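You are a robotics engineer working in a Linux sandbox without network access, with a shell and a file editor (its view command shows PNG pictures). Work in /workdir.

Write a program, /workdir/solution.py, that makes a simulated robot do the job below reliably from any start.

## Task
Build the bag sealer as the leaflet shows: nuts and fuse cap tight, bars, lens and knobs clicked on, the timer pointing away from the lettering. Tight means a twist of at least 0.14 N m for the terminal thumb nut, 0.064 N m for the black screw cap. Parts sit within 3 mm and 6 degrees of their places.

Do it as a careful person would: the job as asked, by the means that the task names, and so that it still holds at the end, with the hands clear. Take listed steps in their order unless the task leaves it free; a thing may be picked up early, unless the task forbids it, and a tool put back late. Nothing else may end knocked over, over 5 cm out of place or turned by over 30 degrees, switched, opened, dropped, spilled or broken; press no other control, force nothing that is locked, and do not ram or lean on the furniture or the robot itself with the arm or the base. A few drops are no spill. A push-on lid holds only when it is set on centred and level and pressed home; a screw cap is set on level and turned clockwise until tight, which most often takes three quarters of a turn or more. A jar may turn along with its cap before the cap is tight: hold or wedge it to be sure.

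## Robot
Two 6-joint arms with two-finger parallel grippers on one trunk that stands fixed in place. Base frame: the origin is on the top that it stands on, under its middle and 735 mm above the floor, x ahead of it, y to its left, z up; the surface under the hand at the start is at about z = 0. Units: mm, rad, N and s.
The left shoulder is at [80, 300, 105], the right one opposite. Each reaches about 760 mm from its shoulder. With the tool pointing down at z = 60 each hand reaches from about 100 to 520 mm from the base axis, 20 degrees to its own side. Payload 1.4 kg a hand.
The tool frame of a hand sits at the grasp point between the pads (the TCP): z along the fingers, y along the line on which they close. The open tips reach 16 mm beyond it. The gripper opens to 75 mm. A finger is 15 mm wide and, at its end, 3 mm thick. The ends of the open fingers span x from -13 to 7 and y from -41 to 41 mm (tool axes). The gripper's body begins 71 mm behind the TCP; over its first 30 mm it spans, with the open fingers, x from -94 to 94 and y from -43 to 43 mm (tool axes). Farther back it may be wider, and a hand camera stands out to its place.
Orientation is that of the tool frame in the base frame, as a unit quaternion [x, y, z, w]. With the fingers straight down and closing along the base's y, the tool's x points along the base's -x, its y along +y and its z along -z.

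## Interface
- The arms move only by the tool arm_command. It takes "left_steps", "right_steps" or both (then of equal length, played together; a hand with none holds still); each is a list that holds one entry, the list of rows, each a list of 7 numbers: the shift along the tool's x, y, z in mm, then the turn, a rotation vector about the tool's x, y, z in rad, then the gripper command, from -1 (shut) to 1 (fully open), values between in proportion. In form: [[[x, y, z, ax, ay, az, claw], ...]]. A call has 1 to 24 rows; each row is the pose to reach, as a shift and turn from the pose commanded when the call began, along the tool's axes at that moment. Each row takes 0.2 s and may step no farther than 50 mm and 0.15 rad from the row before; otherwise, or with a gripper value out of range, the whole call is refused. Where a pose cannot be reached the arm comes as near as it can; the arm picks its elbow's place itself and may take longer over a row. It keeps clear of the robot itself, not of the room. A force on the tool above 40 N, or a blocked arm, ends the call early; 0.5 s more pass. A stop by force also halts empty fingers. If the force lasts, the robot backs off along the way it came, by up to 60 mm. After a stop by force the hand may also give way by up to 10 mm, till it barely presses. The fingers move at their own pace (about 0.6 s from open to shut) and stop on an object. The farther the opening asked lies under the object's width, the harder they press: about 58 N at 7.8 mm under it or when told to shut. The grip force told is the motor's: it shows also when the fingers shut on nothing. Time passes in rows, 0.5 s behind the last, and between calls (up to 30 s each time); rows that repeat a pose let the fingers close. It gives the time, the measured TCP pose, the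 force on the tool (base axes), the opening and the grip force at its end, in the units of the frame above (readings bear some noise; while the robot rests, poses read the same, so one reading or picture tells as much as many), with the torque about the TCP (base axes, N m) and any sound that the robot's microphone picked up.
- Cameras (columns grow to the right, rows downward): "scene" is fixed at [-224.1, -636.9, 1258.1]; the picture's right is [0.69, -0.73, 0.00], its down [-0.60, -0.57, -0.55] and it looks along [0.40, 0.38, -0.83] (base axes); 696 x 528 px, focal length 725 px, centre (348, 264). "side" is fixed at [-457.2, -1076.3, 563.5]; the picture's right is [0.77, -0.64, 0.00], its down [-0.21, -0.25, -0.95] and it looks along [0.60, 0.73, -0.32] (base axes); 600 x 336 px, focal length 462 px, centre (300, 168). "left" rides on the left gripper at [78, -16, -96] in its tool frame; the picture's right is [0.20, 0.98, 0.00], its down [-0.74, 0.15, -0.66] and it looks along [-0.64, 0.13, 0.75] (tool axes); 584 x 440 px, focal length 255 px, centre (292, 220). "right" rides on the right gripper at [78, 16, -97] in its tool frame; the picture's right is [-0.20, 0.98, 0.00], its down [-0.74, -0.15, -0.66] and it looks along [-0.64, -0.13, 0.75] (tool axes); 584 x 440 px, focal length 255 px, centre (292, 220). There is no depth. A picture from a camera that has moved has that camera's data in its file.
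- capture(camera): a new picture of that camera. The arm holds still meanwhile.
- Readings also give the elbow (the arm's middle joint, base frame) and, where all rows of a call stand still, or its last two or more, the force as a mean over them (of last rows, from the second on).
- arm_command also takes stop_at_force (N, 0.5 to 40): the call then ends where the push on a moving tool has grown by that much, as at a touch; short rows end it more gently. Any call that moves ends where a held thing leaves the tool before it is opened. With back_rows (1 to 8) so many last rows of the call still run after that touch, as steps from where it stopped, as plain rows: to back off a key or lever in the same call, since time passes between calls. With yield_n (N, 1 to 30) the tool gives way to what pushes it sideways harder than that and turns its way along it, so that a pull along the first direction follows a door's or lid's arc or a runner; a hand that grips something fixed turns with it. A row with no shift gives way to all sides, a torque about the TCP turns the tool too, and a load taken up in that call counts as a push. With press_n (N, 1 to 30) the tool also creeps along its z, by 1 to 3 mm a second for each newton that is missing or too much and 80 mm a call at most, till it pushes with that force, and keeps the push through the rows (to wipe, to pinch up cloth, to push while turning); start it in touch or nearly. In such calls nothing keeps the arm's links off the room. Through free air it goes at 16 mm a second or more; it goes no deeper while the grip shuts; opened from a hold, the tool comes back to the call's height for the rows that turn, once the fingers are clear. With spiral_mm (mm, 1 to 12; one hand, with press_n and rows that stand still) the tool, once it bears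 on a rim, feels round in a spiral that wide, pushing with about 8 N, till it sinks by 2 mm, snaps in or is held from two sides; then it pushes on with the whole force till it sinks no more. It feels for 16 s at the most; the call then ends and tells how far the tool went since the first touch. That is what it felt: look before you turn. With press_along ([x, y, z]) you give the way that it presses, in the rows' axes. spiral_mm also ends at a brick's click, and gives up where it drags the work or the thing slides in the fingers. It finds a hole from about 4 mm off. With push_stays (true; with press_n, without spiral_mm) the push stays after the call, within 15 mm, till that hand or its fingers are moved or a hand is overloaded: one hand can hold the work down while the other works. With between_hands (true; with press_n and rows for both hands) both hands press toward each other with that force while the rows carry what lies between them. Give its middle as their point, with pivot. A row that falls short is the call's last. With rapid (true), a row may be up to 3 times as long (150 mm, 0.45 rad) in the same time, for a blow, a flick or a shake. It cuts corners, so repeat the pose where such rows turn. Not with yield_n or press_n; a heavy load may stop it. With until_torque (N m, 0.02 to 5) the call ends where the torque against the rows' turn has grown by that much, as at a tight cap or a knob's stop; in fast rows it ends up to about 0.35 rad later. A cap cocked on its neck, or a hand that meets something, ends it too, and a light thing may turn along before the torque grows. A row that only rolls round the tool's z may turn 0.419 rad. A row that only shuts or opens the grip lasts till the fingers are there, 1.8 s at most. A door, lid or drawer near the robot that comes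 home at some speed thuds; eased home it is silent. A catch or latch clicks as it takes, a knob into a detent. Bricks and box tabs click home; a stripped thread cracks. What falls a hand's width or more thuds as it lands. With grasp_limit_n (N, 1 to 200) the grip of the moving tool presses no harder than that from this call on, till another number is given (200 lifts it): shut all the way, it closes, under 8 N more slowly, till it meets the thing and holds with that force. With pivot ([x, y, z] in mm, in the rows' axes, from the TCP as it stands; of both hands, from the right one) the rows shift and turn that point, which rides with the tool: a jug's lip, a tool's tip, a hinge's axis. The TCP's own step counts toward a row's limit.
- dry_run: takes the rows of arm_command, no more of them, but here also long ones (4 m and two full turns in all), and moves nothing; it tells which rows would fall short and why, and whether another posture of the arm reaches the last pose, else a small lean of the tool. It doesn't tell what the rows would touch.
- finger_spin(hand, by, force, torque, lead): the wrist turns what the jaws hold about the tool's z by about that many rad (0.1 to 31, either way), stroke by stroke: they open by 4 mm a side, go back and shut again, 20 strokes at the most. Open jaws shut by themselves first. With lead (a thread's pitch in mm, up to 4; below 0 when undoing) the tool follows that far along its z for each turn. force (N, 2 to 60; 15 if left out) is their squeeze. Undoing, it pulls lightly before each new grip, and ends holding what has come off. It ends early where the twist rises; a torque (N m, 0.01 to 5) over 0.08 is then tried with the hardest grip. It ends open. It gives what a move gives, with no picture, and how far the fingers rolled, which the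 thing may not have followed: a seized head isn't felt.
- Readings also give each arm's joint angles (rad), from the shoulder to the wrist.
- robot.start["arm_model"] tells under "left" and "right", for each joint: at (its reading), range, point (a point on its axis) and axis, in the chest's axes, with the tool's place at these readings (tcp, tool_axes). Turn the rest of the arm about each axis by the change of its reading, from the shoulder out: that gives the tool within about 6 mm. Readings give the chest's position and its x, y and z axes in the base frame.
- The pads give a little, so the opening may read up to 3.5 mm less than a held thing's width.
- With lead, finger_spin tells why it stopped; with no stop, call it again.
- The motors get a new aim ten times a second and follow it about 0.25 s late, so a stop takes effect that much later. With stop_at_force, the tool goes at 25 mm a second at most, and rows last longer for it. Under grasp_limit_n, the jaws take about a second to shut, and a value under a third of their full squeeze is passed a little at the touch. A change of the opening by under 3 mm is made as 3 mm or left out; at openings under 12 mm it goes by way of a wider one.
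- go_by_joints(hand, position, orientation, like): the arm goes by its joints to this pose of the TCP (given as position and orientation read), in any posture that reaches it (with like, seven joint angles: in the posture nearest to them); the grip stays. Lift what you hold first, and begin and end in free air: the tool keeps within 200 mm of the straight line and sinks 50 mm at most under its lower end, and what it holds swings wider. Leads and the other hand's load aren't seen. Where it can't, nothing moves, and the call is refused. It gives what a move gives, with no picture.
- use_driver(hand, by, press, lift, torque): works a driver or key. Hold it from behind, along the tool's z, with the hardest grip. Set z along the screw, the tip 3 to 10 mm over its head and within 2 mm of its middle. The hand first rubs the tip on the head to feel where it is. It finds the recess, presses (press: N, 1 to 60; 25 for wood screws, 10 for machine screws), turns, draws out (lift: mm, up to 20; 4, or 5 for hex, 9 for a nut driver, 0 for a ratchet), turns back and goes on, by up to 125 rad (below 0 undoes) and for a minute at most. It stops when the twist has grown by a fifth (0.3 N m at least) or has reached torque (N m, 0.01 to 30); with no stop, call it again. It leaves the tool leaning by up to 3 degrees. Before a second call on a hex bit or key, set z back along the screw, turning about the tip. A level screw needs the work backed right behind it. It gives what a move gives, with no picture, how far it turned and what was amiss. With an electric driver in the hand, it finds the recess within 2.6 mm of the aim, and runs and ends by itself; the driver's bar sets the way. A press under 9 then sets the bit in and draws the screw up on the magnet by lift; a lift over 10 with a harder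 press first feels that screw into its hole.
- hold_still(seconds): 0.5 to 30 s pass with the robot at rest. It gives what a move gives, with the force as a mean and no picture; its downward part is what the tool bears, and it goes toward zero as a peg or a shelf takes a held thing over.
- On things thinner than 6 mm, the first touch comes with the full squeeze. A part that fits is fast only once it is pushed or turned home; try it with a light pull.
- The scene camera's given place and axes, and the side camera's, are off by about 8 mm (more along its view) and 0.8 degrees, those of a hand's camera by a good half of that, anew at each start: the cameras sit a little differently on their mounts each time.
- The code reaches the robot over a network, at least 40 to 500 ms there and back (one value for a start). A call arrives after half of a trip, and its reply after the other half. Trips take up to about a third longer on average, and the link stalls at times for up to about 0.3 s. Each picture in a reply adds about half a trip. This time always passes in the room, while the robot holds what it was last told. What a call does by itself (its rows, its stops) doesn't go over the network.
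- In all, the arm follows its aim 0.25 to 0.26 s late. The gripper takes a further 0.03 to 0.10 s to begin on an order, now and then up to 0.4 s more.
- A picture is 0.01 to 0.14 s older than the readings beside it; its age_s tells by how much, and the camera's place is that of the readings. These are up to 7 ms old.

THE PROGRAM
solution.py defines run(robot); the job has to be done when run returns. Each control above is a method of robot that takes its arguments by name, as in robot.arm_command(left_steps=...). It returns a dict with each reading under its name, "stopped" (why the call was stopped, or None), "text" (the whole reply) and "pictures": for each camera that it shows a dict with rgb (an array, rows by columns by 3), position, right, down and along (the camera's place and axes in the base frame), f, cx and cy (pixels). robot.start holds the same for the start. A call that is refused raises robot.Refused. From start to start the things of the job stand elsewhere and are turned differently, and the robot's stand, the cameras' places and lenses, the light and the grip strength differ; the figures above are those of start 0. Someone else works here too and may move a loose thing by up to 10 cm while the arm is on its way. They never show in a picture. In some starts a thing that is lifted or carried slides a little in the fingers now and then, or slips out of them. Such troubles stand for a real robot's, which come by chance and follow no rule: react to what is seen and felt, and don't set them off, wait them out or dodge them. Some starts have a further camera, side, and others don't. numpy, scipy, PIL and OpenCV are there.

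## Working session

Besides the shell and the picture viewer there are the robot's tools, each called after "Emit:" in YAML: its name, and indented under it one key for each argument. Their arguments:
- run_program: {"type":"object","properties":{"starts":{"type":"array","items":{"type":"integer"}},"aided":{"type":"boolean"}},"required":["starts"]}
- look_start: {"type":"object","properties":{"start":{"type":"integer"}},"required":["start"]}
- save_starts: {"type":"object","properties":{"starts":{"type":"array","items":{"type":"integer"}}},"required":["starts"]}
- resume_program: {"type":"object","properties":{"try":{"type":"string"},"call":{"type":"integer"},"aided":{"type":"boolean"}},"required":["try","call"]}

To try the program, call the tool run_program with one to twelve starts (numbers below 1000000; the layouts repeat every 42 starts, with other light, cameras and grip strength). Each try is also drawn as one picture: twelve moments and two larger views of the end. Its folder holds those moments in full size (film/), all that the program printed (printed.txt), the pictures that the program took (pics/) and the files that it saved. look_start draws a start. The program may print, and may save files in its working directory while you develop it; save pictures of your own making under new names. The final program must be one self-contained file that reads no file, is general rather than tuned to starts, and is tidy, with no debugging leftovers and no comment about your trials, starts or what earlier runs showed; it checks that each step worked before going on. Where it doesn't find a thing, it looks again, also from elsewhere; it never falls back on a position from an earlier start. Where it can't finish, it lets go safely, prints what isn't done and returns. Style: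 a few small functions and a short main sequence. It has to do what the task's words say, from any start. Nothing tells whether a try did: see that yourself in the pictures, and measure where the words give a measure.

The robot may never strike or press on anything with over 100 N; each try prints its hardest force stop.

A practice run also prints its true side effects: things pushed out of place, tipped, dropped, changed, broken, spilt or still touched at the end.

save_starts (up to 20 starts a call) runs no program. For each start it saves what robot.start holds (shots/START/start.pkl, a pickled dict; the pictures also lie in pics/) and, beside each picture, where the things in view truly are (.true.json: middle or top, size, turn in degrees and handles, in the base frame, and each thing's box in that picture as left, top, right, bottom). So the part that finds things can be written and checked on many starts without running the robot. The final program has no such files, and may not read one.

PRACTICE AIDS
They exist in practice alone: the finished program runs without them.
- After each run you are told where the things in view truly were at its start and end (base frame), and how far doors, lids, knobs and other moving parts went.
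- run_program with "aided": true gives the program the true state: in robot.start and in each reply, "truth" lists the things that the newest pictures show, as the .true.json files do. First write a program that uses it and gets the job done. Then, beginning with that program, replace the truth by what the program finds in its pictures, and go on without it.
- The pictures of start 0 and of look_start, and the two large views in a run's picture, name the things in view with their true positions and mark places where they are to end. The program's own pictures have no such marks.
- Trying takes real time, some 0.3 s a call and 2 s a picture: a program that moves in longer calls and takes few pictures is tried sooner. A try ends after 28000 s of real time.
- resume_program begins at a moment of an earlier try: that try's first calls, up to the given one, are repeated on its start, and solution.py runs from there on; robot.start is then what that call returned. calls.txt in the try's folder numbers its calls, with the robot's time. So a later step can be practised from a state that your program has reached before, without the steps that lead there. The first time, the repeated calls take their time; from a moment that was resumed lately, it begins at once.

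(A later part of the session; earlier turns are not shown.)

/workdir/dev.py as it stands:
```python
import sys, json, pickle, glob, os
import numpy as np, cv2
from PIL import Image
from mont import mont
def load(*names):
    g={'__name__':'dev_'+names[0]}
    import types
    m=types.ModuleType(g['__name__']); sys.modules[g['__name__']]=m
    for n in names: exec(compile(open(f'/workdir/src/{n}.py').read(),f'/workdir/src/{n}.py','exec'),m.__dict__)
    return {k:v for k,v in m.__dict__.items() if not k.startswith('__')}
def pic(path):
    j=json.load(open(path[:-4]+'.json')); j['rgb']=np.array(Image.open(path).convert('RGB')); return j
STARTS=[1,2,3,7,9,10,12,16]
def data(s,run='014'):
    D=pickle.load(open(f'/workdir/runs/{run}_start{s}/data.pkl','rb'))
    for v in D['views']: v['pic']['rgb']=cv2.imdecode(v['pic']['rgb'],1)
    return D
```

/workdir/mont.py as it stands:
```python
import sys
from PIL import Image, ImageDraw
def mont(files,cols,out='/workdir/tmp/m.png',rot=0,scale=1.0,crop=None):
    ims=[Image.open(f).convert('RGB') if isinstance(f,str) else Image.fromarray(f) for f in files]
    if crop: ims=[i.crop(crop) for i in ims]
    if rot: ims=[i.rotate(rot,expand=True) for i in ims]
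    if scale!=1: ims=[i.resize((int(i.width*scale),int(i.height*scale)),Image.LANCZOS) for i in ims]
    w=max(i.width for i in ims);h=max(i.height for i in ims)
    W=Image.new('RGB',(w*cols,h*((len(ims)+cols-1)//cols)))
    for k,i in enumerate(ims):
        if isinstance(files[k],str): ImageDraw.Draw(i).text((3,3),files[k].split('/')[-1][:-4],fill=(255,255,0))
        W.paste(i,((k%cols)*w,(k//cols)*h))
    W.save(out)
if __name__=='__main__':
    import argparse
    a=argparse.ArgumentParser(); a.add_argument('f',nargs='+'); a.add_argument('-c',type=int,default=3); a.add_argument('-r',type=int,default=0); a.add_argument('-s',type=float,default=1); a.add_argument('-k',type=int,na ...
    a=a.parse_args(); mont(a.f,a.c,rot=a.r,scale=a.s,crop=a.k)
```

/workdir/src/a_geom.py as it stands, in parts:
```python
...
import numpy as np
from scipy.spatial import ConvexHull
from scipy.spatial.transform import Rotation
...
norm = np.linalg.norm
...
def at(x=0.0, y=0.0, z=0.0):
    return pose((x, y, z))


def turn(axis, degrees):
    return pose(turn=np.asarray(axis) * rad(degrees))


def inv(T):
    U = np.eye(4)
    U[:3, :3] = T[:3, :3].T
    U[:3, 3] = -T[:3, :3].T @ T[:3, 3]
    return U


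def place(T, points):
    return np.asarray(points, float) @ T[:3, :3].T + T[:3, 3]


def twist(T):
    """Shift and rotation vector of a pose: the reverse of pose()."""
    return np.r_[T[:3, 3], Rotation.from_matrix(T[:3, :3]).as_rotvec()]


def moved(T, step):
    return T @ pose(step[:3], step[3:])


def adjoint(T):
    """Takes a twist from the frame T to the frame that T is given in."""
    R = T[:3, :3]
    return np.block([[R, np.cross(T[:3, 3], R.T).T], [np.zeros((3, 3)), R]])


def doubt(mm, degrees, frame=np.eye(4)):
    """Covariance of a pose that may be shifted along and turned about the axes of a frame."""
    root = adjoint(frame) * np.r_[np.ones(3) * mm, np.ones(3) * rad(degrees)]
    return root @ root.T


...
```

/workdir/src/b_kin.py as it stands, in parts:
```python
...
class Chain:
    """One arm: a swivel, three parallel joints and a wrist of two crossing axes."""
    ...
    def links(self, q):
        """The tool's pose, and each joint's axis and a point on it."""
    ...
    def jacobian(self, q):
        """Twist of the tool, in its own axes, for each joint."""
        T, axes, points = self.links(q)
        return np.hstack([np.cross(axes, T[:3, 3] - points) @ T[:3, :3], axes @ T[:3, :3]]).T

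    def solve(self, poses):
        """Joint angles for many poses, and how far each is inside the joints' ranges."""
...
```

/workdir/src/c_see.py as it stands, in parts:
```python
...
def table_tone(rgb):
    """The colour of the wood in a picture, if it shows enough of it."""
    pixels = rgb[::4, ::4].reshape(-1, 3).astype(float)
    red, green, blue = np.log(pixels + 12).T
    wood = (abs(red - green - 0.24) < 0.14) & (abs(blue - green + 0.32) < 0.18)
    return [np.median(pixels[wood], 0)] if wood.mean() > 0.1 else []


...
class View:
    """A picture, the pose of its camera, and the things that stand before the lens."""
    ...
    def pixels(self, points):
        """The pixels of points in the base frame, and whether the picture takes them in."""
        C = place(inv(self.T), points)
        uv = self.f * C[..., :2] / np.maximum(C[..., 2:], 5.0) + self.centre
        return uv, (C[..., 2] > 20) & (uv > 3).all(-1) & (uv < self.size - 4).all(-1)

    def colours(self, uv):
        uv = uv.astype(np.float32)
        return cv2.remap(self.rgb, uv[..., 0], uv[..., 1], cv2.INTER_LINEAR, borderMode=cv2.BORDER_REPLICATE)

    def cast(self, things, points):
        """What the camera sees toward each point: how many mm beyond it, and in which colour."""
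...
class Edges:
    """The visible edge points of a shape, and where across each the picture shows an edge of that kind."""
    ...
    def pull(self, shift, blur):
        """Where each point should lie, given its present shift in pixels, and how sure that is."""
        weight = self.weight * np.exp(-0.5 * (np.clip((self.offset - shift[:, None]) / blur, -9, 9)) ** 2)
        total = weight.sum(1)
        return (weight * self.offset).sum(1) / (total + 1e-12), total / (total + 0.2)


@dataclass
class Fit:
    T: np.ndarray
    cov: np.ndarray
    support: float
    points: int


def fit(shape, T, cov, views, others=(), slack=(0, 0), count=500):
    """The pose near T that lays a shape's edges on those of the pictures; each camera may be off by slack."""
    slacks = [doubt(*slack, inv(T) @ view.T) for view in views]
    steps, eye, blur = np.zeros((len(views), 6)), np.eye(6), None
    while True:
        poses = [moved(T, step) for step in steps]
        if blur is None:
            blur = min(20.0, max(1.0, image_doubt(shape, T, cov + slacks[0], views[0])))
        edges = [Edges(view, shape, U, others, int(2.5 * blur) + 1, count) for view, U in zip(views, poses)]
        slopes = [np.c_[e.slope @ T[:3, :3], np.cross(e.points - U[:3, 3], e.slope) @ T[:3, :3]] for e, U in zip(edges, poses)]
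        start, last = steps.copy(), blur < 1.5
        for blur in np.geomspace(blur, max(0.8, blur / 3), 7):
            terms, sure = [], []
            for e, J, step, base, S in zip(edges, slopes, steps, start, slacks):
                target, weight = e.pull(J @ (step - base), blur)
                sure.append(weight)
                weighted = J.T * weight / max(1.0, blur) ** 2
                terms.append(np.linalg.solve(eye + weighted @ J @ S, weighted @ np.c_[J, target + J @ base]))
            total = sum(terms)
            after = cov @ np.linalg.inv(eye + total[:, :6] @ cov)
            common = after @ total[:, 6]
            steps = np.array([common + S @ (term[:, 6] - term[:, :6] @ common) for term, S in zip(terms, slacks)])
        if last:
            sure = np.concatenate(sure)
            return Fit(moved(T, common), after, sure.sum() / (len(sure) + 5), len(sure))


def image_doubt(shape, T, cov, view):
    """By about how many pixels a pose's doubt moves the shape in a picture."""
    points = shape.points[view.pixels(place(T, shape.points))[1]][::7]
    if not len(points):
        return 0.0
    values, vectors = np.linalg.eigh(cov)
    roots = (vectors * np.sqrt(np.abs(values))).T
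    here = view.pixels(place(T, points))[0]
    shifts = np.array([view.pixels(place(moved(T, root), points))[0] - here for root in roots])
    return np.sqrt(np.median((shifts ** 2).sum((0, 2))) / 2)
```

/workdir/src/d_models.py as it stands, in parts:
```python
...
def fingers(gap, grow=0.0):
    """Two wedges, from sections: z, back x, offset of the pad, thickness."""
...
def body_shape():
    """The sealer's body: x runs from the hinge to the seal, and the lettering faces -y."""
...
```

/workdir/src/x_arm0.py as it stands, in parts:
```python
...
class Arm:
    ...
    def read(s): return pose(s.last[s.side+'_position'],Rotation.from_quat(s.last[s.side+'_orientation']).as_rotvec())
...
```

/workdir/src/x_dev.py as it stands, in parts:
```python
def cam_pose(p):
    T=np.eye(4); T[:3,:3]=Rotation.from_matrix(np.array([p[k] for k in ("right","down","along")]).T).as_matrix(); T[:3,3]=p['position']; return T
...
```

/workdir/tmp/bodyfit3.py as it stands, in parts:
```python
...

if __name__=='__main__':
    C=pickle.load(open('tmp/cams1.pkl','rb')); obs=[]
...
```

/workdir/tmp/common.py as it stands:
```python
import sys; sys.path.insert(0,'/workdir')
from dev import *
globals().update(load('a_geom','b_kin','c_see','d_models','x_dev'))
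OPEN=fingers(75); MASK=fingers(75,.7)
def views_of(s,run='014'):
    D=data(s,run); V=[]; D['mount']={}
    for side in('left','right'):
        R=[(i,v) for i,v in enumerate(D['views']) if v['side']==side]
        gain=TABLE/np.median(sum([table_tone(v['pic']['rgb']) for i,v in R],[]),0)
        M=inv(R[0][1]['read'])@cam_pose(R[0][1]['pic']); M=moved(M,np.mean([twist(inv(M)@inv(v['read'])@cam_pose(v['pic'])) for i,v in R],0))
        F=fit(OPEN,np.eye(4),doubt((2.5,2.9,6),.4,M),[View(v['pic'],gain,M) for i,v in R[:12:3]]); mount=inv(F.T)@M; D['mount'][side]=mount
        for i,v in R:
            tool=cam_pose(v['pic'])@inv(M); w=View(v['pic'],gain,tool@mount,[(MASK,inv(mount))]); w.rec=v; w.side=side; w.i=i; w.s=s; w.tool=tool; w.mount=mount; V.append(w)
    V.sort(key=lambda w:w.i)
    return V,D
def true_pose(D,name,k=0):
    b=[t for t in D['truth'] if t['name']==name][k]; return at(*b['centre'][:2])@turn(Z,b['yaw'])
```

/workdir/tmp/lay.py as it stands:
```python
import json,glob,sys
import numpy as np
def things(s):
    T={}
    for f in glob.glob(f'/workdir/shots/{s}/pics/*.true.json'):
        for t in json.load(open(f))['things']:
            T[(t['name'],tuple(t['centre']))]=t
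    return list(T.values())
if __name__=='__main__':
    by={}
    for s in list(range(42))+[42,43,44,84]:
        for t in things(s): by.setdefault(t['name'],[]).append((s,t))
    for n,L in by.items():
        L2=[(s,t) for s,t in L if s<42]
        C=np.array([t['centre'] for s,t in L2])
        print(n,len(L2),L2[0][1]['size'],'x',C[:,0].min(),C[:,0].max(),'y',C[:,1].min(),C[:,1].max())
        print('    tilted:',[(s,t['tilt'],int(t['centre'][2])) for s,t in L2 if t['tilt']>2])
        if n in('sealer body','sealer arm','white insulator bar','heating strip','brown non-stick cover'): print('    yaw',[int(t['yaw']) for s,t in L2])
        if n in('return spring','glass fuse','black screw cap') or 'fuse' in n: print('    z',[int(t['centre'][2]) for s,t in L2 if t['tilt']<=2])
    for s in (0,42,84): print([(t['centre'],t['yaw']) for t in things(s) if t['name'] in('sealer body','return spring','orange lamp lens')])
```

```bash
cd /workdir
python3 - <<'EOF'
import sys; sys.path.insert(0,'/workdir')
from dev import *
D=data(1)
for t in D['truth']: print(t)
EOF
```

```text
{'name': 'sealer body', 'centre': [238.0, 60.0, 53.0], 'size': [350.0, 110.0, 106.0], 'yaw': -115.0, 'tilt': 0, 'foot_top_z': [0.0, 106.0]}
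{'name': 'white insulator bar', 'centre': [343.0, 398.0, 14.0], 'size': [130.0, 14.0, 16.0], 'yaw': -91.0, 'tilt': 0, 'foot_top_z': [6.0, 22.0]}
{'name': 'heating strip', 'centre': [397.0, 396.0, 17.0], 'size': [180.0, 16.0, 4.0], 'yaw': -91.0, 'tilt': 0, 'foot_top_z': [15.0, 19.0]}
{'name': 'brown non-stick cover', 'centre': [449.0, 395.0, 16.0], 'size': [108.0, 30.0, 20.0], 'yaw': -91.0, 'tilt': 0, 'foot_top_z': [6.0, 26.0]}
{'name': 'return spring', 'centre': [259.0, 378.0, 27.0], 'size': [18.0, 18.0, 41.0], 'yaw': -177.0, 'tilt': 0, 'foot_top_z': [6.0, 47.0]}
{'name': 'sealer arm', 'centre': [421.0, 110.0, 31.0], 'size': [328.0, 26.0, 35.0], 'yaw': -81.0, 'tilt': 0, 'foot_top_z': [13.0, 48.0]}
{'name': 'red hinge pin', 'centre': [365.0, -349.0, 15.0], 'size': [18.0, 64.0, 18.0], 'yaw': -7.0, 'tilt': 13, 'foot_top_z': [-1.0, 31.0]}
{'name': 'terminal thumb nut', 'centre': [470.0, 314.0, 13.0], 'size': [21.0, 21.0, 14.0], 'yaw': 84.0, 'tilt': 0, 'foot_top_z': [6.0, 20.0]}
{'name': 'terminal thumb nut', 'centre': [269.0, 491.0, 13.0], 'size': [21.0, 21.0, 14.0], 'yaw': -137.0, 'tilt': 0, 'foot_top_z': [6.0, 20.0]}
{'name': 'clamp bar', 'centre': [405.0, -220.0, 21.0], 'size': [100.0, 16.0, 30.0], 'yaw': -90.0, 'tilt': 0, 'foot_top_z': [6.0, 36.0]}
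{'name': 'clamp bar', 'centre': [453.0, -220.0, 21.0], 'size': [100.0, 16.0, 30.0], 'yaw': -90.0, 'tilt': 0, 'foot_top_z': [6.0, 36.0]}
{'name': 'black push knob', 'centre': [440.0, -315.0, 23.0], 'size': [40.0, 40.0, 34.0], 'yaw': -90.0, 'tilt': 0, 'foot_top_z': [6.0, 40.0]}
{'name': 'black screw cap', 'centre': [218.0, -200.0, 12.0], 'size': [23.0, 23.0, 30.0], 'yaw': 180.0, 'tilt': 90, 'foot_top_z': [0.0, 23.0]}
{'name': 'orange lamp lens', 'centre': [288.0, -333.0, 14.0], 'size': [16.0, 16.0, 16.0], 'yaw': -27.0, 'tilt': 0, 'foot_top_z': [6.0, 23.0]}
{'name': 'white timer knob', 'centre': [344.0, -189.0, 15.0], 'size': [28.0, 28.0, 18.0], 'yaw': -135.0, 'tilt': 0, 'foot_top_z': [6.0, 24.0]}
{'name': 'sealer fittings tray', 'centre': [365.0, -255.0, 9.0], 'size': [210.0, 240.0, 18.0], 'yaw': -90.0, 'tilt': 0, 'foot_top_z': [0.0, 18.0]}
{'name': 'fuse', 'centre': [285.0, -190.0, 22.0], 'size': [6.0, 6.0, 32.0], 'yaw': -90.0, 'tilt': 0, 'foot_top_z': [6.0, 38.0]}
{'name': 'sealer parts tray', 'centre': [365.0, 397.0, 9.0], 'size': [210.0, 240.0, 18.0], 'yaw': -91.0, 'tilt': 0, 'foot_top_z': [0.0, 18.0]}
{'name': 'arm rest', 'centre': [420.0, 120.0, 10.0], 'size': [200.0, 50.0, 20.0], 'yaw': -81.0, 'tilt': 0, 'foot_top_z': [0.0, 20.0]}
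```

```bash
cd /workdir && cat > src/e_cal.py <<'EOF'


# ---------------------------------------------------------------- calibration of the arms on the things that stand still

FLAW_MEAN = np.r_[np.zeros(6), 0.006, 0.005, 0.014, 0, 0, -1, 0, -0.013, 0, np.zeros(6)]
FLAW_SIZE = np.r_[0.02, 0.01, 0.01, 0.035, 0.03, 0.04, [0.008] * 3, 5, 2.5, 1.2, 0.006, 0.006, 0.004, [0.7] * 3, [0.004] * 3]
PLAY = np.array([3.4, 1.2, 1.0, 1.2, 1.5, 2.3]) / 1000


def flaw_slopes(chain, q):
    """How joint offsets, sag and a displaced base or hand put the tool off its reading."""
    T, axes, points = chain.links(q)
    J = chain.jacobian(q)
    lever = (np.cross(Z, T[:3, 3] - points) * axes).sum(1) / 300
    return np.c_[J, (J * lever)[:, 1:4], adjoint(inv(T) @ at(*points[0, :2])), np.eye(6)]


class Filter:
    """A Kalman filter over named groups of numbers."""

    def __init__(self):
        self.mean, self.cov, self.slots = np.zeros(0), np.zeros((0, 0)), {}

    def __getitem__(self, name):
        return self.mean[self.slots[name]]

    def add(self, name, mean, cov):
        self.slots[name] = slice(len(self.mean), len(self.mean) + len(mean))
        self.mean, self.cov = np.r_[self.mean, mean], block_diag(self.cov, cov)

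    def slopes(self, **parts):
        H = np.zeros((6, len(self.mean)))
        for name, part in parts.items():
            H[:, self.slots[name]] = part
        return H

    def update(self, H, before, step, after):
        """Takes in that H times the state moved by step, while its covariance shrank from before to after."""
        gain = self.cov @ H.T @ np.linalg.inv(before)
        self.mean = self.mean + gain @ step
        self.cov = self.cov - gain @ (before - after) @ gain.T
EOF
sed -i 's/^from scipy.spatial import ConvexHull/from scipy.linalg import block_diag\nfrom scipy.spatial import ConvexHull/' src/a_geom.py
cat > tmp/common.py <<'EOF'
import sys; sys.path.insert(0,'/workdir')
from dev import *
globals().update(load('a_geom','b_kin','c_see','d_models','e_cal','x_dev'))
np.set_printoptions(suppress=True,linewidth=200,precision=2)
OPEN=fingers(75); MASK=fingers(75,.7)
def views_of(s,run='014'):
    D=data(s,run); V=[]; D['mount']={}
    for side in('left','right'):
        R=[(i,v) for i,v in enumerate(D['views']) if v['side']==side]; ch=Chain(D['model'][side],np.array([0,0,105.]))
        gain=TABLE/np.median(sum([table_tone(v['pic']['rgb']) for i,v in R],[]),0)
        M=inv(R[0][1]['read'])@cam_pose(R[0][1]['pic']); M=moved(M,np.mean([twist(inv(M)@inv(v['read'])@cam_pose(v['pic'])) for i,v in R],0))
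        F=fit(OPEN,np.eye(4),doubt((2.5,2.9,6),.4,M),[View(v['pic'],gain,M) for i,v in R[:12:3]]); mount=inv(F.T)@M; D['mount'][side]=mount
        for i,v in R:
            tool=cam_pose(v['pic'])@inv(M); w=View(v['pic'],gain,tool@mount,[(MASK,inv(mount))]); w.rec=v; w.side=side; w.i=i; w.s=s; w.mount=mount; V.append(w)
            qa=ch.solve([v['aim'],v['read']])[0]; w.D=flaw_slopes(ch,v['q']); w.read=moved(tool,-w.D[:,:6]@(PLAY*np.tanh((qa[0]-qa[1])/.004))); w.tag=v['tag']
    V.sort(key=lambda w:w.i)
    return V,D
def true_pose(D,name,k=0):
    b=[t for t in D['truth'] if t['name']==name][k]; return at(*b['centre'][:2])@turn(Z,b['yaw'])
def calibrate(V,D,marks,verbose=False):
    """marks: name->(shape,T0)"""
    K=Filter(); rng=np.random.default_rng(0)
    for side in('left','right'): K.add(side,FLAW_MEAN,np.diag(FLAW_SIZE**2))
    for n,(sh,T) in marks.items(): K.add(n,np.zeros(6),doubt((.4,.4,.01),(.001,.001,.4)))
    def upd(v): v.tool=moved(v.read,v.D@K[v.side]); v.T=v.tool@v.mount
    def share(v,n):
        sh,T=marks[n]; return v.pixels(place(T,sh.points))[1].mean()*200/norm(T[:3,3]-v.T[:3,3])
    for v in V: upd(v)
    jobs=sorted([(-share(v,n),v.i,n) for v in V for n in marks]); used=0
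    for rnd in range(2):
        left=[]
        for sc,i,n in jobs:
            v=V[i]; upd(v); sh,T0=marks[n]; T=moved(T0,K[n])
            if share(v,n)<.15: continue
            A=adjoint(inv(T)@v.tool); H=K.slopes(**{n:np.eye(6),v.side:-A@v.D}); S=H@K.cov@H.T+doubt(.4,.15,inv(T)@v.tool)
            others=[(a,moved(b,K[m])) for m,(a,b) in marks.items() if m!=n]
            F=fit(sh,T,S,[v],others,count=700)
            if F.support<.55 and image_doubt(sh,T,S,v)>4:
                for k in range(8):
                    G=fit(sh,moved(T,np.linalg.cholesky(S)@rng.normal(size=6)),S,[v],others,count=700)
                    if G.support>F.support: F=G
                    if F.support>.6: break
            st=twist(inv(T)@F.T); chi=st@np.linalg.solve(S,st)
            if verbose: print(i,v.side,n,'%.2f %d chi %.1f'%(F.support,F.points,chi),st*[1,1,1,57,57,57])
            if F.support>.55 and F.points>150 and chi<25: K.update(H,S,st,F.cov); used+=1
            else: left.append((sc,i,n))
        jobs=left
    for v in V: upd(v)
    return K,used,len(jobs)
EOF
cat > tmp/cal3.py <<'EOF'
exec(open('/workdir/tmp/common.py').read())
sh=body_shape(); C={}
for s in STARTS:
    V,D=views_of(s); K,used,bad=calibrate(V,D,{'body':(sh,true_pose(D,'sealer body'))},verbose=s==1)
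    print(s,used,bad,K['body']); C[s]=[v.T for v in V]
pickle.dump(C,open('tmp/cams3.pkl','wb'))
EOF
time python3 tmp/cal3.py
```

```text
34 left body 0.65 541 chi 10.0 [14.23  8.66  0.25  4.07 -0.87 -1.95]
59 right body 0.45 577 chi 51.4 [-14.56   3.96  -3.68   7.22   4.97   2.03]
33 left body 0.67 482 chi 11.1 [-0.74 -2.24 -0.04 -0.68  0.03 -0.2 ]
62 right body 0.57 509 chi 11.3 [-10.76  -8.36   1.47   2.99   2.35   1.74]
9 left body 0.64 488 chi 7.4 [ 1.8   0.72  0.23 -0.13 -0.11  0.12]
60 right body 0.61 399 chi 71.5 [-0.34  1.32  4.51 -1.32  0.01  0.38]
36 left body 0.70 551 chi 10.0 [-0.05 -0.69 -1.03 -0.64 -0.1   0.11]
8 left body 0.59 414 chi 9.6 [ 1.22 -1.16 -0.79 -0.46  0.18 -0.33]
25 right body 0.66 599 chi 33.3 [-0.93 -2.38  1.14 -1.21 -0.1   0.42]
35 left body 0.68 406 chi 1.1 [-0.02 -0.1  -0.05 -0.12  0.01 -0.13]
64 right body 0.56 404 chi 10.7 [-1.25 -2.85  0.35 -0.62 -0.02  0.11]
58 right body 0.49 305 chi 22.9 [ 0.3   4.44  4.88 -0.22  0.37  0.19]
57 right body 0.63 342 chi 41.7 [ 0.43  4.43  2.74 -1.62 -0.22  0.49]
24 right body 0.44 390 chi 15.0 [-1.88 -3.91  1.97 -0.74  0.35  0.2 ]
63 right body 0.44 396 chi 14.6 [-1.31 -2.44  2.11 -0.62  0.17  0.15]
26 right body 0.44 427 chi 24.4 [-1.85 -3.5   3.08 -1.12  0.28  0.41]
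61 right body 0.62 401 chi 35.7 [-0.35 -1.5   4.66 -0.78  0.07 -0.23]
23 right body 0.70 226 chi 22.1 [-2.73 -8.14  6.5  -1.56  0.77  0.24]
10 left body 0.65 451 chi 5.0 [ 0.24  0.53  0.02 -0.18 -0.15 -0.05]
11 left body 0.68 408 chi 1.9 [-0.04  0.48 -0.49  0.04 -0.05  0.04]
32 left body 0.66 335 chi 0.5 [ 0.28 -0.18  0.15 -0.07  0.01  0.01]
52 left body 0.63 442 chi 6.6 [-0.59 -1.4  -0.66 -0.34 -0.02 -0.01]
37 left body 0.71 404 chi 3.7 [ 0.54  0.14  0.03 -0.2  -0.11 -0.01]
38 left body 0.65 449 chi 4.1 [ 0.39 -1.19  0.06 -0.28 -0.07  0.04]
7 left body 0.62 285 chi 4.9 [-1.09  0.7  -0.39 -0.17  0.14  0.19]
83 right body 0.64 118 chi 14.9 [ 0.54  1.45  5.24 -0.33  0.53  0.04]
30 left body 0.61 207 chi 4.3 [ 0.7  -0.74  0.81 -0.06 -0.08  0.02]
74 right body 0.68 312 chi 12.5 [ 0.32 -2.89  1.24 -0.78 -0.02  0.04]
39 left body 0.70 219 chi 1.6 [ 0.07  0.5   0.44  0.04  0.06 -0.12]
31 left body 0.66 202 chi 0.9 [ 0.45 -0.01  0.34 -0.03 -0.05  0.04]
59 right body 0.43 568 chi 26.0 [-0.86  1.22  4.35 -0.61  0.35  0.02]
60 right body 0.42 398 chi 35.3 [-0.03  0.63  4.57 -0.4   0.44  0.25]
25 right body 0.67 604 chi 28.1 [ 0.88  0.06  2.51 -0.42 -0.05  0.11]
58 right body 0.55 296 chi 43.9 [ 0.83  2.03  7.42 -0.39  0.34  0.1 ]
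57 right body 0.63 347 chi 33.6 [ 0.79  4.24  5.77 -0.38  0.1  -0.09]
24 right body 0.66 369 chi 5.8 [ 0.06 -1.08  1.02 -0.32  0.   -0.07]
63 right body 0.64 401 chi 26.5 [-1.14 -0.2   2.67 -0.55  0.2   0.07]
26 right body 0.55 426 chi 27.2 [ 0.39 -1.01  3.69 -0.65  0.22  0.1 ]
61 right body 0.58 400 chi 33.3 [-0.62 -0.92  4.43 -0.43  0.3  -0.33]
83 right body 0.64 119 chi 11.2 [ 0.43  2.51  4.31 -0.    0.53  0.03]
1 21 9 [ 0.02 -0.14  0.   -0.    0.   -0.  ]
2 30 1 [ 0.08  0.12 -0.    0.    0.    0.  ]
3 28 1 [-0.1   0.05  0.   -0.   -0.   -0.  ]
7 25 3 [ 0.04 -0.    0.    0.   -0.   -0.  ]
9 29 1 [ 0.01 -0.1   0.   -0.   -0.    0.  ]
10 34 0 [ 0.12  0.   -0.   -0.    0.   -0.  ]
12 28 3 [ 0.14 -0.13  0.   -0.    0.    0.  ]
16 29 2 [-0.05 -0.05  0.    0.   -0.   -0.  ]
real	0m20.077s
user	0m19.420s
sys	0m0.847s
```

```bash
cd /workdir && python3 - <<'EOF'
s=open('src/c_see.py').read()
a=s.index('@dataclass\nclass Fit'); b=s.index('def image_doubt')
new='''@dataclass
class Sight:
    """A shape in a picture. H tells how the numbers sought move it; it may also be off by slack."""
    view: View
    shape: Shape
    T: np.ndarray
    others: list
    H: np.ndarray
    slack: np.ndarray


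@dataclass
class Fit:
    step: np.ndarray
    cov: np.ndarray
    support: float
    points: int
    T: np.ndarray = None


def align(sights, cov, count=500, blur=20.0):
    """The step of the numbers sought that lays the shapes' edges on those of the pictures, from coarse to fine."""
    steps, eye = np.zeros((len(sights), 6)), np.eye(6)
    blur = np.clip(max(image_doubt(s.shape, s.T, s.H @ cov @ s.H.T + s.slack, s.view) for s in sights), 1.0, blur)
    while True:
        poses = [moved(s.T, step) for s, step in zip(sights, steps)]
        edges = [Edges(s.view, s.shape, T, s.others, int(2.5 * blur) + 1, count) for s, T in zip(sights, poses)]
        slopes = [np.c_[e.slope @ s.T[:3, :3], np.cross(e.points - T[:3, 3], e.slope) @ s.T[:3, :3]]
                  for s, e, T in zip(sights, edges, poses)]
        start, last = steps.copy(), blur < 1.5
        for blur in np.geomspace(blur, max(0.8, blur / 2.5), 7):
            terms, sure = [], []
            for s, e, J, step, base in zip(sights, edges, slopes, steps, start):
                target, weight = e.pull(J @ (step - base), blur)
                sure.append(weight)
                weighted = J.T * weight / max(1.0, blur) ** 2
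                terms.append(np.linalg.solve(eye + weighted @ J @ s.slack, weighted @ np.c_[J, target + J @ base]))
            after = cov @ np.linalg.inv(np.eye(len(cov)) + sum(s.H.T @ t[:, :6] @ s.H for s, t in zip(sights, terms)) @ cov)
            common = after @ sum(s.H.T @ t[:, 6] for s, t in zip(sights, terms))
            steps = np.array([s.H @ common + s.slack @ (t[:, 6] - t[:, :6] @ s.H @ common) for s, t in zip(sights, terms)])
        if last:
            sure = np.concatenate(sure)
            return Fit(common, after, sure.sum() / (len(sure) + 5), len(sure))


def fit(shape, T, cov, views, others=(), slack=(0, 0), count=500):
    """The pose near T at which the pictures show a shape; each camera may be off by slack (mm, degrees)."""
    found = align([Sight(view, shape, T, others, np.eye(6), doubt(*slack, inv(T) @ view.T)) for view in views], cov, count)
    found.T = moved(T, found.step)
    return found


'''
open('src/c_see.py','w').write(s[:a]+new+s[b:])
s=open('src/e_cal.py').read(); open('src/e_cal.py','w').write(s[:s.index('\n    def update')])
s=open('tmp/common.py').read()
s=s[:s.index('def calibrate')]+'''def calibrate(V,D,marks,verbose=False,size=(.4,.4)):
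    """marks: name->(shape,T0)"""
    K=Filter()
    for side in('left','right'): K.add(side,FLAW_MEAN,np.diag(FLAW_SIZE**2))
    for n,(sh,T) in marks.items(): K.add(n,np.zeros(6),doubt((size[0],size[0],.01),(.001,.001,size[1])))
    def upd(v): v.tool=moved(v.read,v.D@K[v.side]); v.T=v.tool@v.mount
    for blur in (20,5):
        S=[]
        for v in V:
            upd(v)
            for n,(sh,T0) in marks.items():
                T=moved(T0,K[n])
                if v.pixels(place(T,sh.points))[1].mean()<.2: continue
                A=adjoint(inv(T)@v.tool)
                S.append(Sight(v,sh,T,[(a,moved(b,K[m])) for m,(a,b) in marks.items() if m!=n],K.slopes(**{n:np.eye(6),v.side:-A@v.D}),doubt(.3,.12,inv(T)@v.tool))); S[-1].n=n
        F=align(S,K.cov,400,blur); K.mean=K.mean+F.step
    K.cov=F.cov
    for v in V: upd(v)
    if verbose:
        for s in S:
            T=moved(marks[s.n][1],K[s.n]); G=fit(s.shape,T,doubt(.6,.25,inv(T)@s.view.tool),[s.view],s.others)
            print(s.view.i,s.view.side,s.n,'%.2f %d'%(G.support,G.points),twist(inv(s.view.tool)@G.T@inv(T)@s.view.tool)*[1,1,1,57,57,57])
    return K,F
def calibrated(s):
    V,D=views_of(s); C=pickle.load(open('/workdir/tmp/cams3.pkl','rb'))[s]
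    for v,T in zip(V,C): v.T=T; v.tool=T@inv(v.mount)
    return V,D
'''
open('tmp/common.py','w').write(s)
EOF
cat > tmp/cal3.py <<'EOF'
exec(open('/workdir/tmp/common.py').read())
sh=body_shape(); C={}
for s in STARTS:
    V,D=views_of(s); K,F=calibrate(V,D,{'body':(sh,true_pose(D,'sealer body'))},verbose=s==1)
    print(s,F.support,K['body']); C[s]=[v.T for v in V]
pickle.dump(C,open('tmp/cams3.pkl','wb'))
EOF
time python3 tmp/cal3.py
```

```text
7 left body 0.62 210 [-0.47  0.12 -0.17 -0.19  0.01 -0.17]
8 left body 0.60 300 [ 0.03  0.02  0.07  0.11 -0.04  0.29]
9 left body 0.66 349 [-0.37  0.33  0.28 -0.06 -0.11 -0.14]
10 left body 0.67 322 [0.12 0.43 0.1  0.08 0.07 0.01]
11 left body 0.69 292 [ 0.16  0.09  0.26 -0.05 -0.25  0.01]
23 right body 0.70 166 [-0.06 -0.13  0.12  0.01  0.03 -0.04]
24 right body 0.70 252 [-0.15 -0.22 -0.15  0.06 -0.01  0.16]
25 right body 0.70 425 [-0.06  0.09  0.24  0.    0.03  0.03]
26 right body 0.71 297 [ 0.02 -0.19  0.01  0.06 -0.09 -0.16]
30 left body 0.64 146 [ 0.35  0.22 -0.59  0.01  0.1  -0.06]
31 left body 0.66 148 [ 0.19 -0.24 -0.18  0.07  0.   -0.01]
32 left body 0.67 236 [ 0.01 -0.26 -0.2  -0.   -0.12  0.02]
33 left body 0.68 349 [ 0.56 -0.09 -0.13 -0.02  0.05  0.11]
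34 left body 0.64 388 [ 0.23 -0.31  0.33 -0.46 -0.55 -0.11]
35 left body 0.69 288 [ 0.19 -0.13  0.11  0.08  0.08  0.13]
36 left body 0.71 392 [-0.    0.19  0.28 -0.    0.03 -0.16]
37 left body 0.70 288 [-0.42 -0.06  0.14  0.05  0.05  0.02]
38 left body 0.66 320 [ 0.37 -0.14 -0.07  0.02  0.14 -0.04]
39 left body 0.68 160 [-0.19 -0.17 -0.13 -0.09  0.07  0.16]
52 left body 0.63 317 [ 0.23 -0.06  0.49  0.15  0.05  0.  ]
57 right body 0.62 247 [ 0.08  0.51  0.54 -0.14  0.01 -0.08]
58 right body 0.64 216 [ 0.13  0.16 -0.43  0.04 -0.05  0.11]
59 right body 0.63 402 [-0.52  0.45 -0.07 -0.07 -0.02  0.17]
60 right body 0.72 292 [-0.27  0.17 -0.42  0.04 -0.08 -0.13]
61 right body 0.74 279 [ 0.46 -0.34 -0.08  0.05 -0.01  0.09]
62 right body 0.65 352 [ 0.1   0.01  0.05  0.01  0.11 -0.05]
63 right body 0.69 278 [-0.17 -0.29 -0.15  0.09  0.02 -0.13]
64 right body 0.66 284 [ 0.1  -0.1   0.46 -0.02  0.15  0.28]
74 right body 0.71 214 [ 0.17  0.12  0.18 -0.11  0.06 -0.02]
80 right body 0.67 48 [ 0.05  0.09 -0.09  0.03  0.02 -0.07]
83 right body 0.63 84 [ 0.02 -0.06  0.15  0.08 -0.09 -0.08]
1 0.6785476941622305 [ 0.06 -0.17  0.   -0.   -0.   -0.  ]
2 0.7008746347398908 [ 0.05  0.12 -0.   -0.   -0.    0.  ]
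3 0.6863351212849806 [-0.11  0.03  0.   -0.   -0.   -0.  ]
7 0.6858465458901242 [ 0.04 -0.    0.    0.   -0.   -0.  ]
9 0.6999824940045132 [ 0.01 -0.09  0.   -0.   -0.    0.  ]
10 0.6767846779941237 [ 0.1 -0.   0.  -0.   0.  -0. ]
12 0.6753607327903194 [ 0.15 -0.21  0.   -0.   -0.    0.  ]
16 0.6835454917689618 [-0.04 -0.07  0.   -0.   -0.   -0.  ]
real	0m23.862s
user	0m23.302s
sys	0m0.704s
```

```bash
cd /workdir && cat > tmp/mos.py <<'EOF'
exec(open('/workdir/tmp/common.py').read())
def ortho(v,T,w,h,z,res):
    gx,gy=np.meshgrid(np.arange(-w,w,res),np.arange(h,-h,-res)); P=place(T,np.stack([gx,gy,0*gx+z],-1)); uv,ok=v.pixels(P)
    return v.colours(uv)*ok[...,None],ok
if __name__=='__main__':
    ims=[]
    for name,side in(('sealer parts tray','left'),('sealer fittings tray','right')):
        for s in (9,12):
            V,D=calibrated(s); T=true_pose(D,name)
            sc=sorted([(-(ortho(v,T,120,135,6,5)[1].mean()**3)/norm(v.T[:3,3]-T[:3,3]),v.i) for v in V if v.side==side])
            im=ortho(V[sc[0][1]],T,125,140,6,.5)[0]; im=np.clip(im*1.3,0,255).astype(np.uint8); cv2.putText(im,'%d/%d'%(s,sc[0][1]),(2,12),0,.45,(255,255,0)); ims.append(im)
    mont(ims,2)
EOF
python3 tmp/mos.py
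```

```text
Traceback (most recent call last):
  File "/workdir/tmp/mos.py", line 9, in <module>
    V,D=calibrated(s); T=true_pose(D,name)
                         ~~~~~~~~~^^^^^^^^
  File "<string>", line 19, in true_pose
IndexError: list index out of range
```

View /workdir/tmp/m.png

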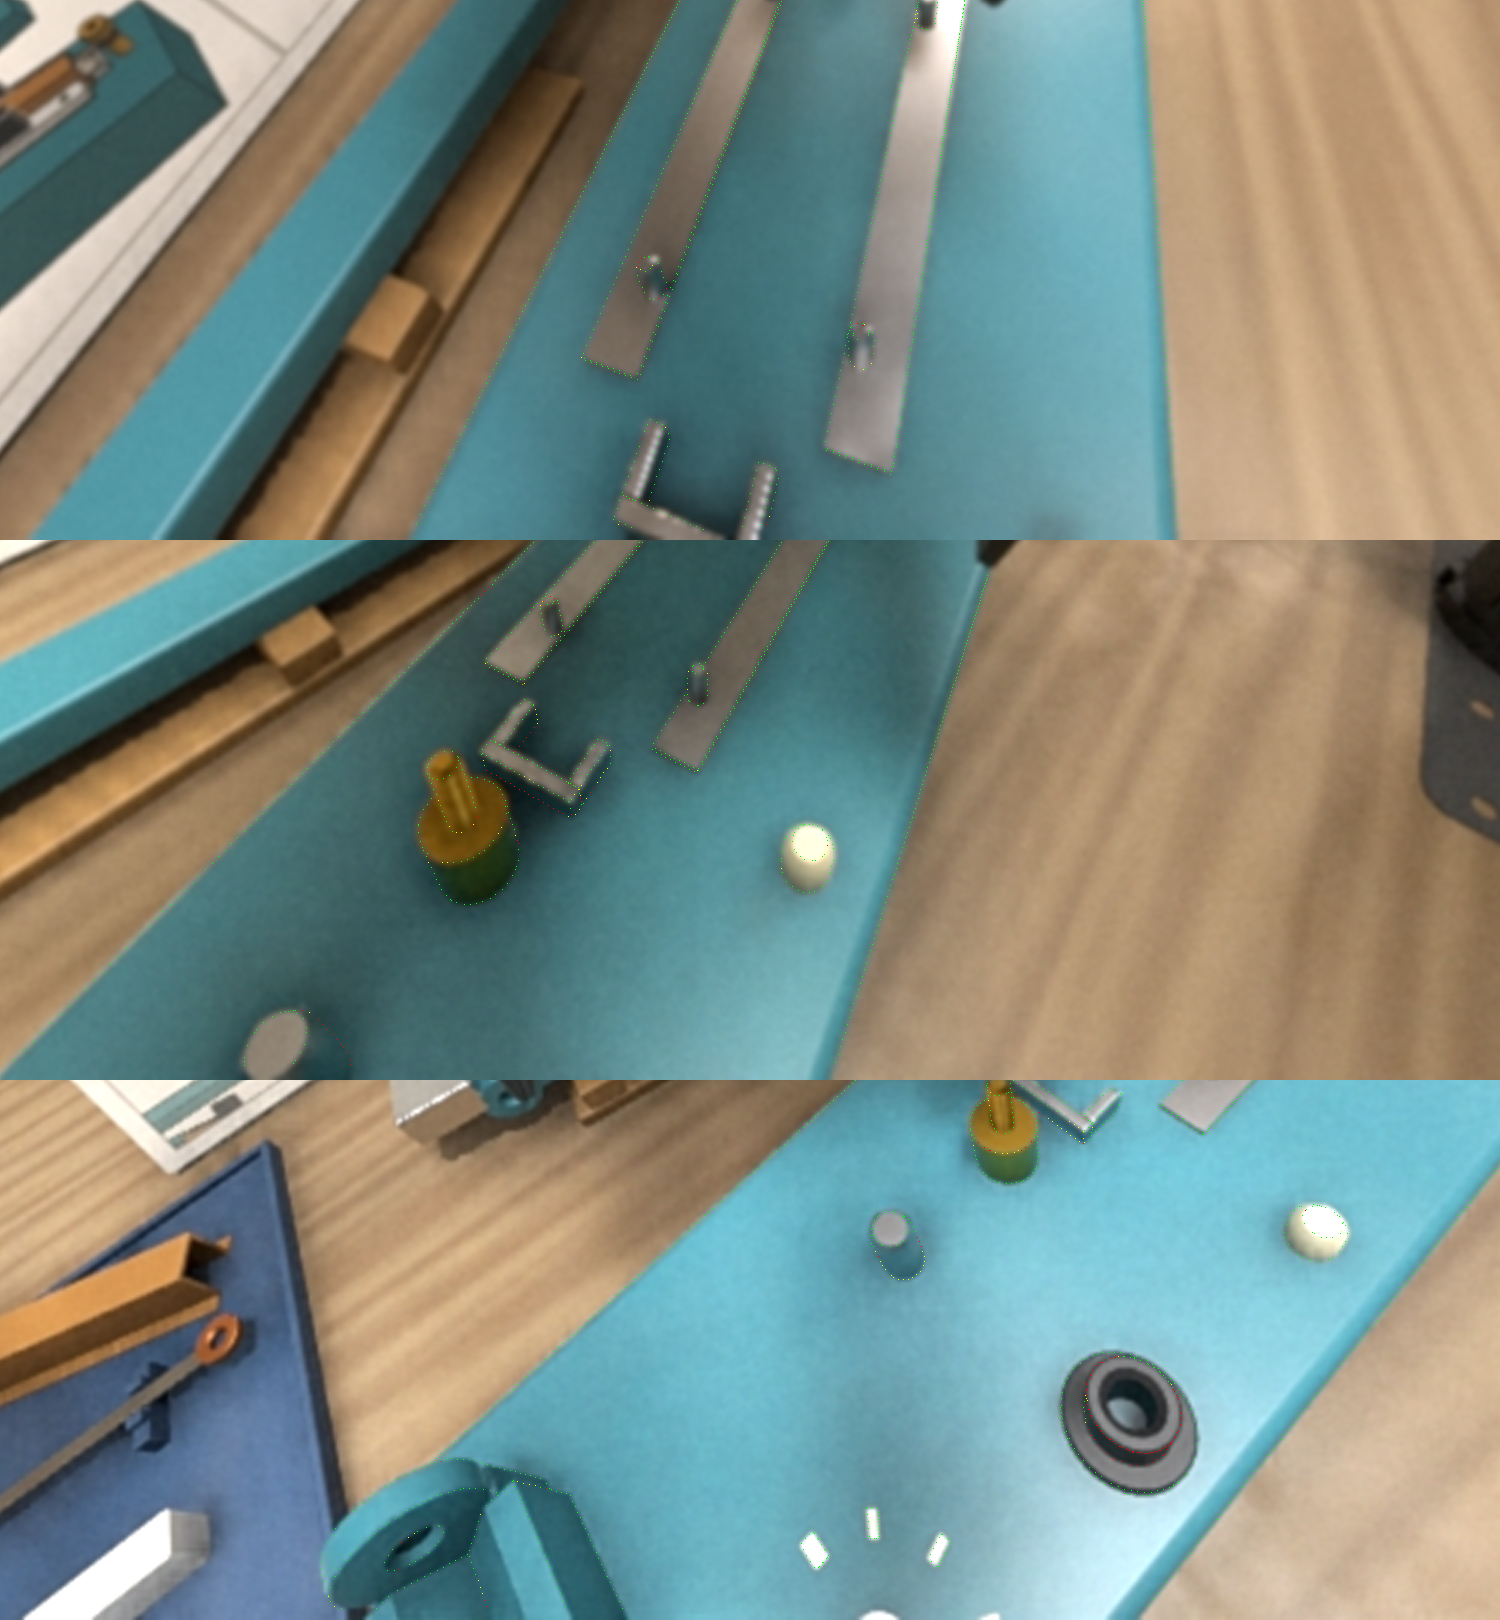

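```bash
cd /workdir && python3 - <<'EOF'
s=open('tmp/common.py').read()
s=s.replace("    b=[t for t in D['truth'] if t['name']==name][k]; return","    b=[t for t in D['truth']+things(D['s']) if t['name']==name][k]; return")
s=s.replace("D=data(s,run); V=[];","D=data(s,run); D['s']=s; V=[];")
s=s.replace("OPEN=fingers(75)","sys.path.insert(0,'/workdir/tmp'); from lay import things\nOPEN=fingers(75)")
open('tmp/common.py','w').write(s)
EOF
python3 - <<'EOF'
import sys; sys.path.insert(0,'/workdir/tmp')
from lay import things
for s in [1,2,3,7,9,10,12,16]: print(s,[(t['name'][7:10],t['centre'],t['yaw']) for t in things(s) if 'tray' in t['name']])
EOF
sed -i 's/for s in (9,12)/for s in (1,12)/' tmp/mos.py; python3 tmp/mos.py
```

```text
1 [('fit', [365.0, -255.0, 9.0], -90.0)]
2 [('par', [365.0, 285.0, 9.0], -90.0)]
3 []
7 [('fit', [360.0, -219.0, 9.0], -91.0)]
9 [('fit', [365.0, -255.0, 9.0], -90.0)]
10 []
12 []
16 []Traceback (most recent call last):
  File "/workdir/tmp/mos.py", line 9, in <module>
    V,D=calibrated(s); T=true_pose(D,name)
                         ~~~~~~~~~^^^^^^^^
  File "<string>", line 20, in true_pose
IndexError: list index out of range
```

```bash
cd /workdir && cat >> tmp/common.py <<'EOF'
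def tray_pose(D,name):
    return true_pose(D,'heating strip')@at(0,-32) if 'parts' in name else true_pose(D,'fuse')@at(65,80)
EOF
sed -i 's/T=true_pose(D,name)/T=tray_pose(D,name)/; s/for s in (1,12)/for s in (9,12)/' tmp/mos.py; python3 tmp/mos.py
```

```text
(no output)
```

View /workdir/tmp/m.png

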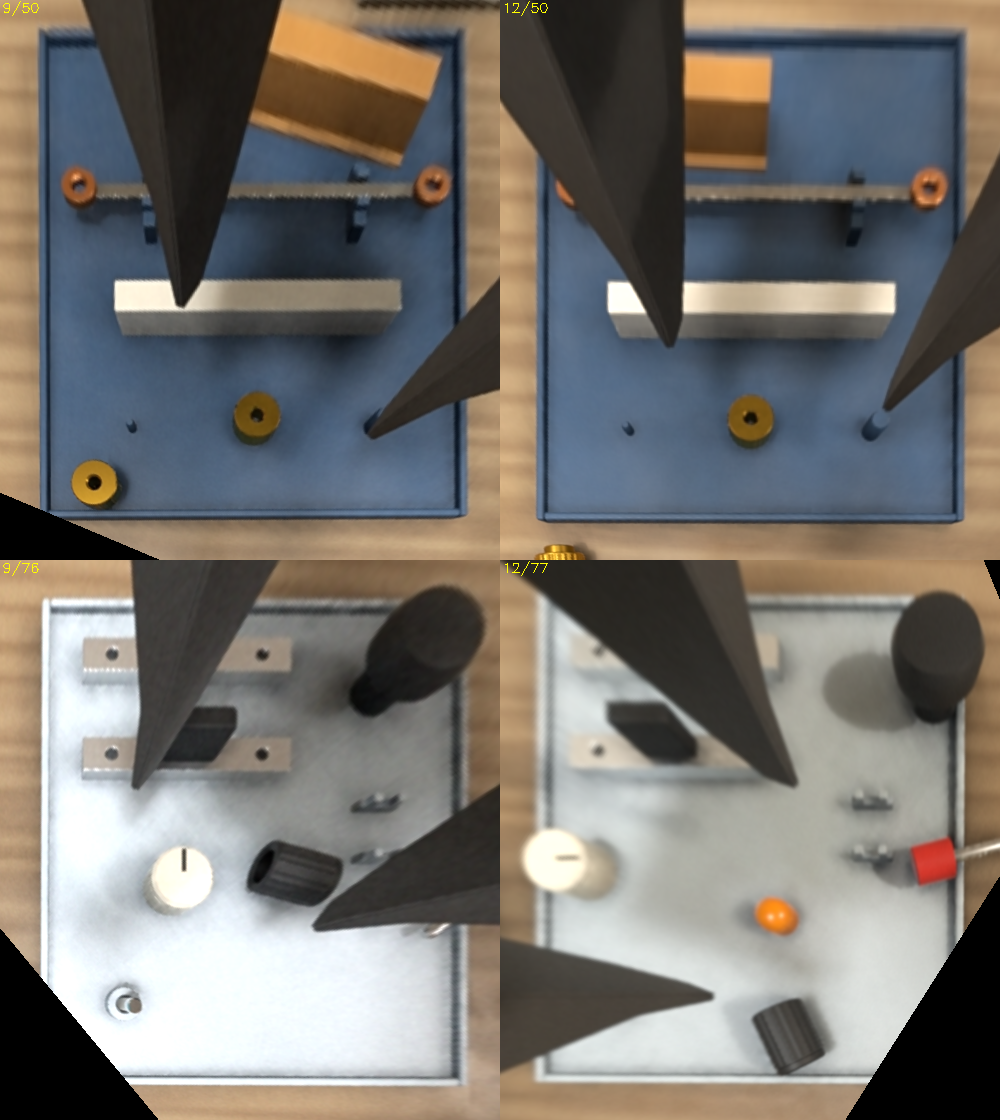

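```bash
cd /workdir && cat > tmp/close.py <<'EOF'
exec(open('/workdir/tmp/common.py').read())
import functools
calibrated=functools.lru_cache(None)(calibrated)
def close(starts,point_of,half,n=2,size=250,gain=1.25):
    out=[]
    for s in starts:
        V,D=calibrated(s); p=point_of(D); c=[]
        for v in V:
            uv,ok=v.pixels(p)
            if not ok or v.cast([],p[None])[0][0]<0: continue
            c.append((place(inv(v.T),p)[2],v.i))
        for d,i in sorted(c)[:n]:
            v=V[i]; w=max(8,int(half*v.f/d)); u,t=v.pixels(p)[0].astype(int)
            im=np.pad(np.clip(v.rec['pic']['rgb']*gain*(v.rgb.mean()/v.rec['pic']['rgb'].mean()),0,255).astype(np.uint8),((300,300),(300,300),(0,0)))[t+300-w:t+300+w,u+300-w:u+300+w]
            im=cv2.resize(np.ascontiguousarray(im[::-1,::-1]),(size,size),interpolation=cv2.INTER_CUBIC); cv2.putText(im,'%d/%d'%(s,i),(2,12),0,.45,(255,255,0)); out.append(im)
    return out
def centre(name,k=0,off=(0,0,0)):
    def f(D):
        b=[t for t in D['truth'] if t['name']==name][k]; return place(at(*b['centre'])@turn(Z,b['yaw']),off)
    return f
EOF
cat > tmp/c1.py <<'EOF'
exec(open('/workdir/tmp/close.py').read())
ims=[]
ims+=close([1,9,12],centre('heating strip',0,(70,0,0)),32)
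ims+=close([1,9,12],centre('brown non-stick cover',0,(45,0,0)),32)
ims+=close([1,9,12],centre('terminal thumb nut',1),18)
ims+=close([1,9,12],centre('return spring'),26)
ims+=close([1,9,12],centre('fuse'),22)
mont(ims,6)
EOF
python3 tmp/c1.py
```

```text
(no output)
```

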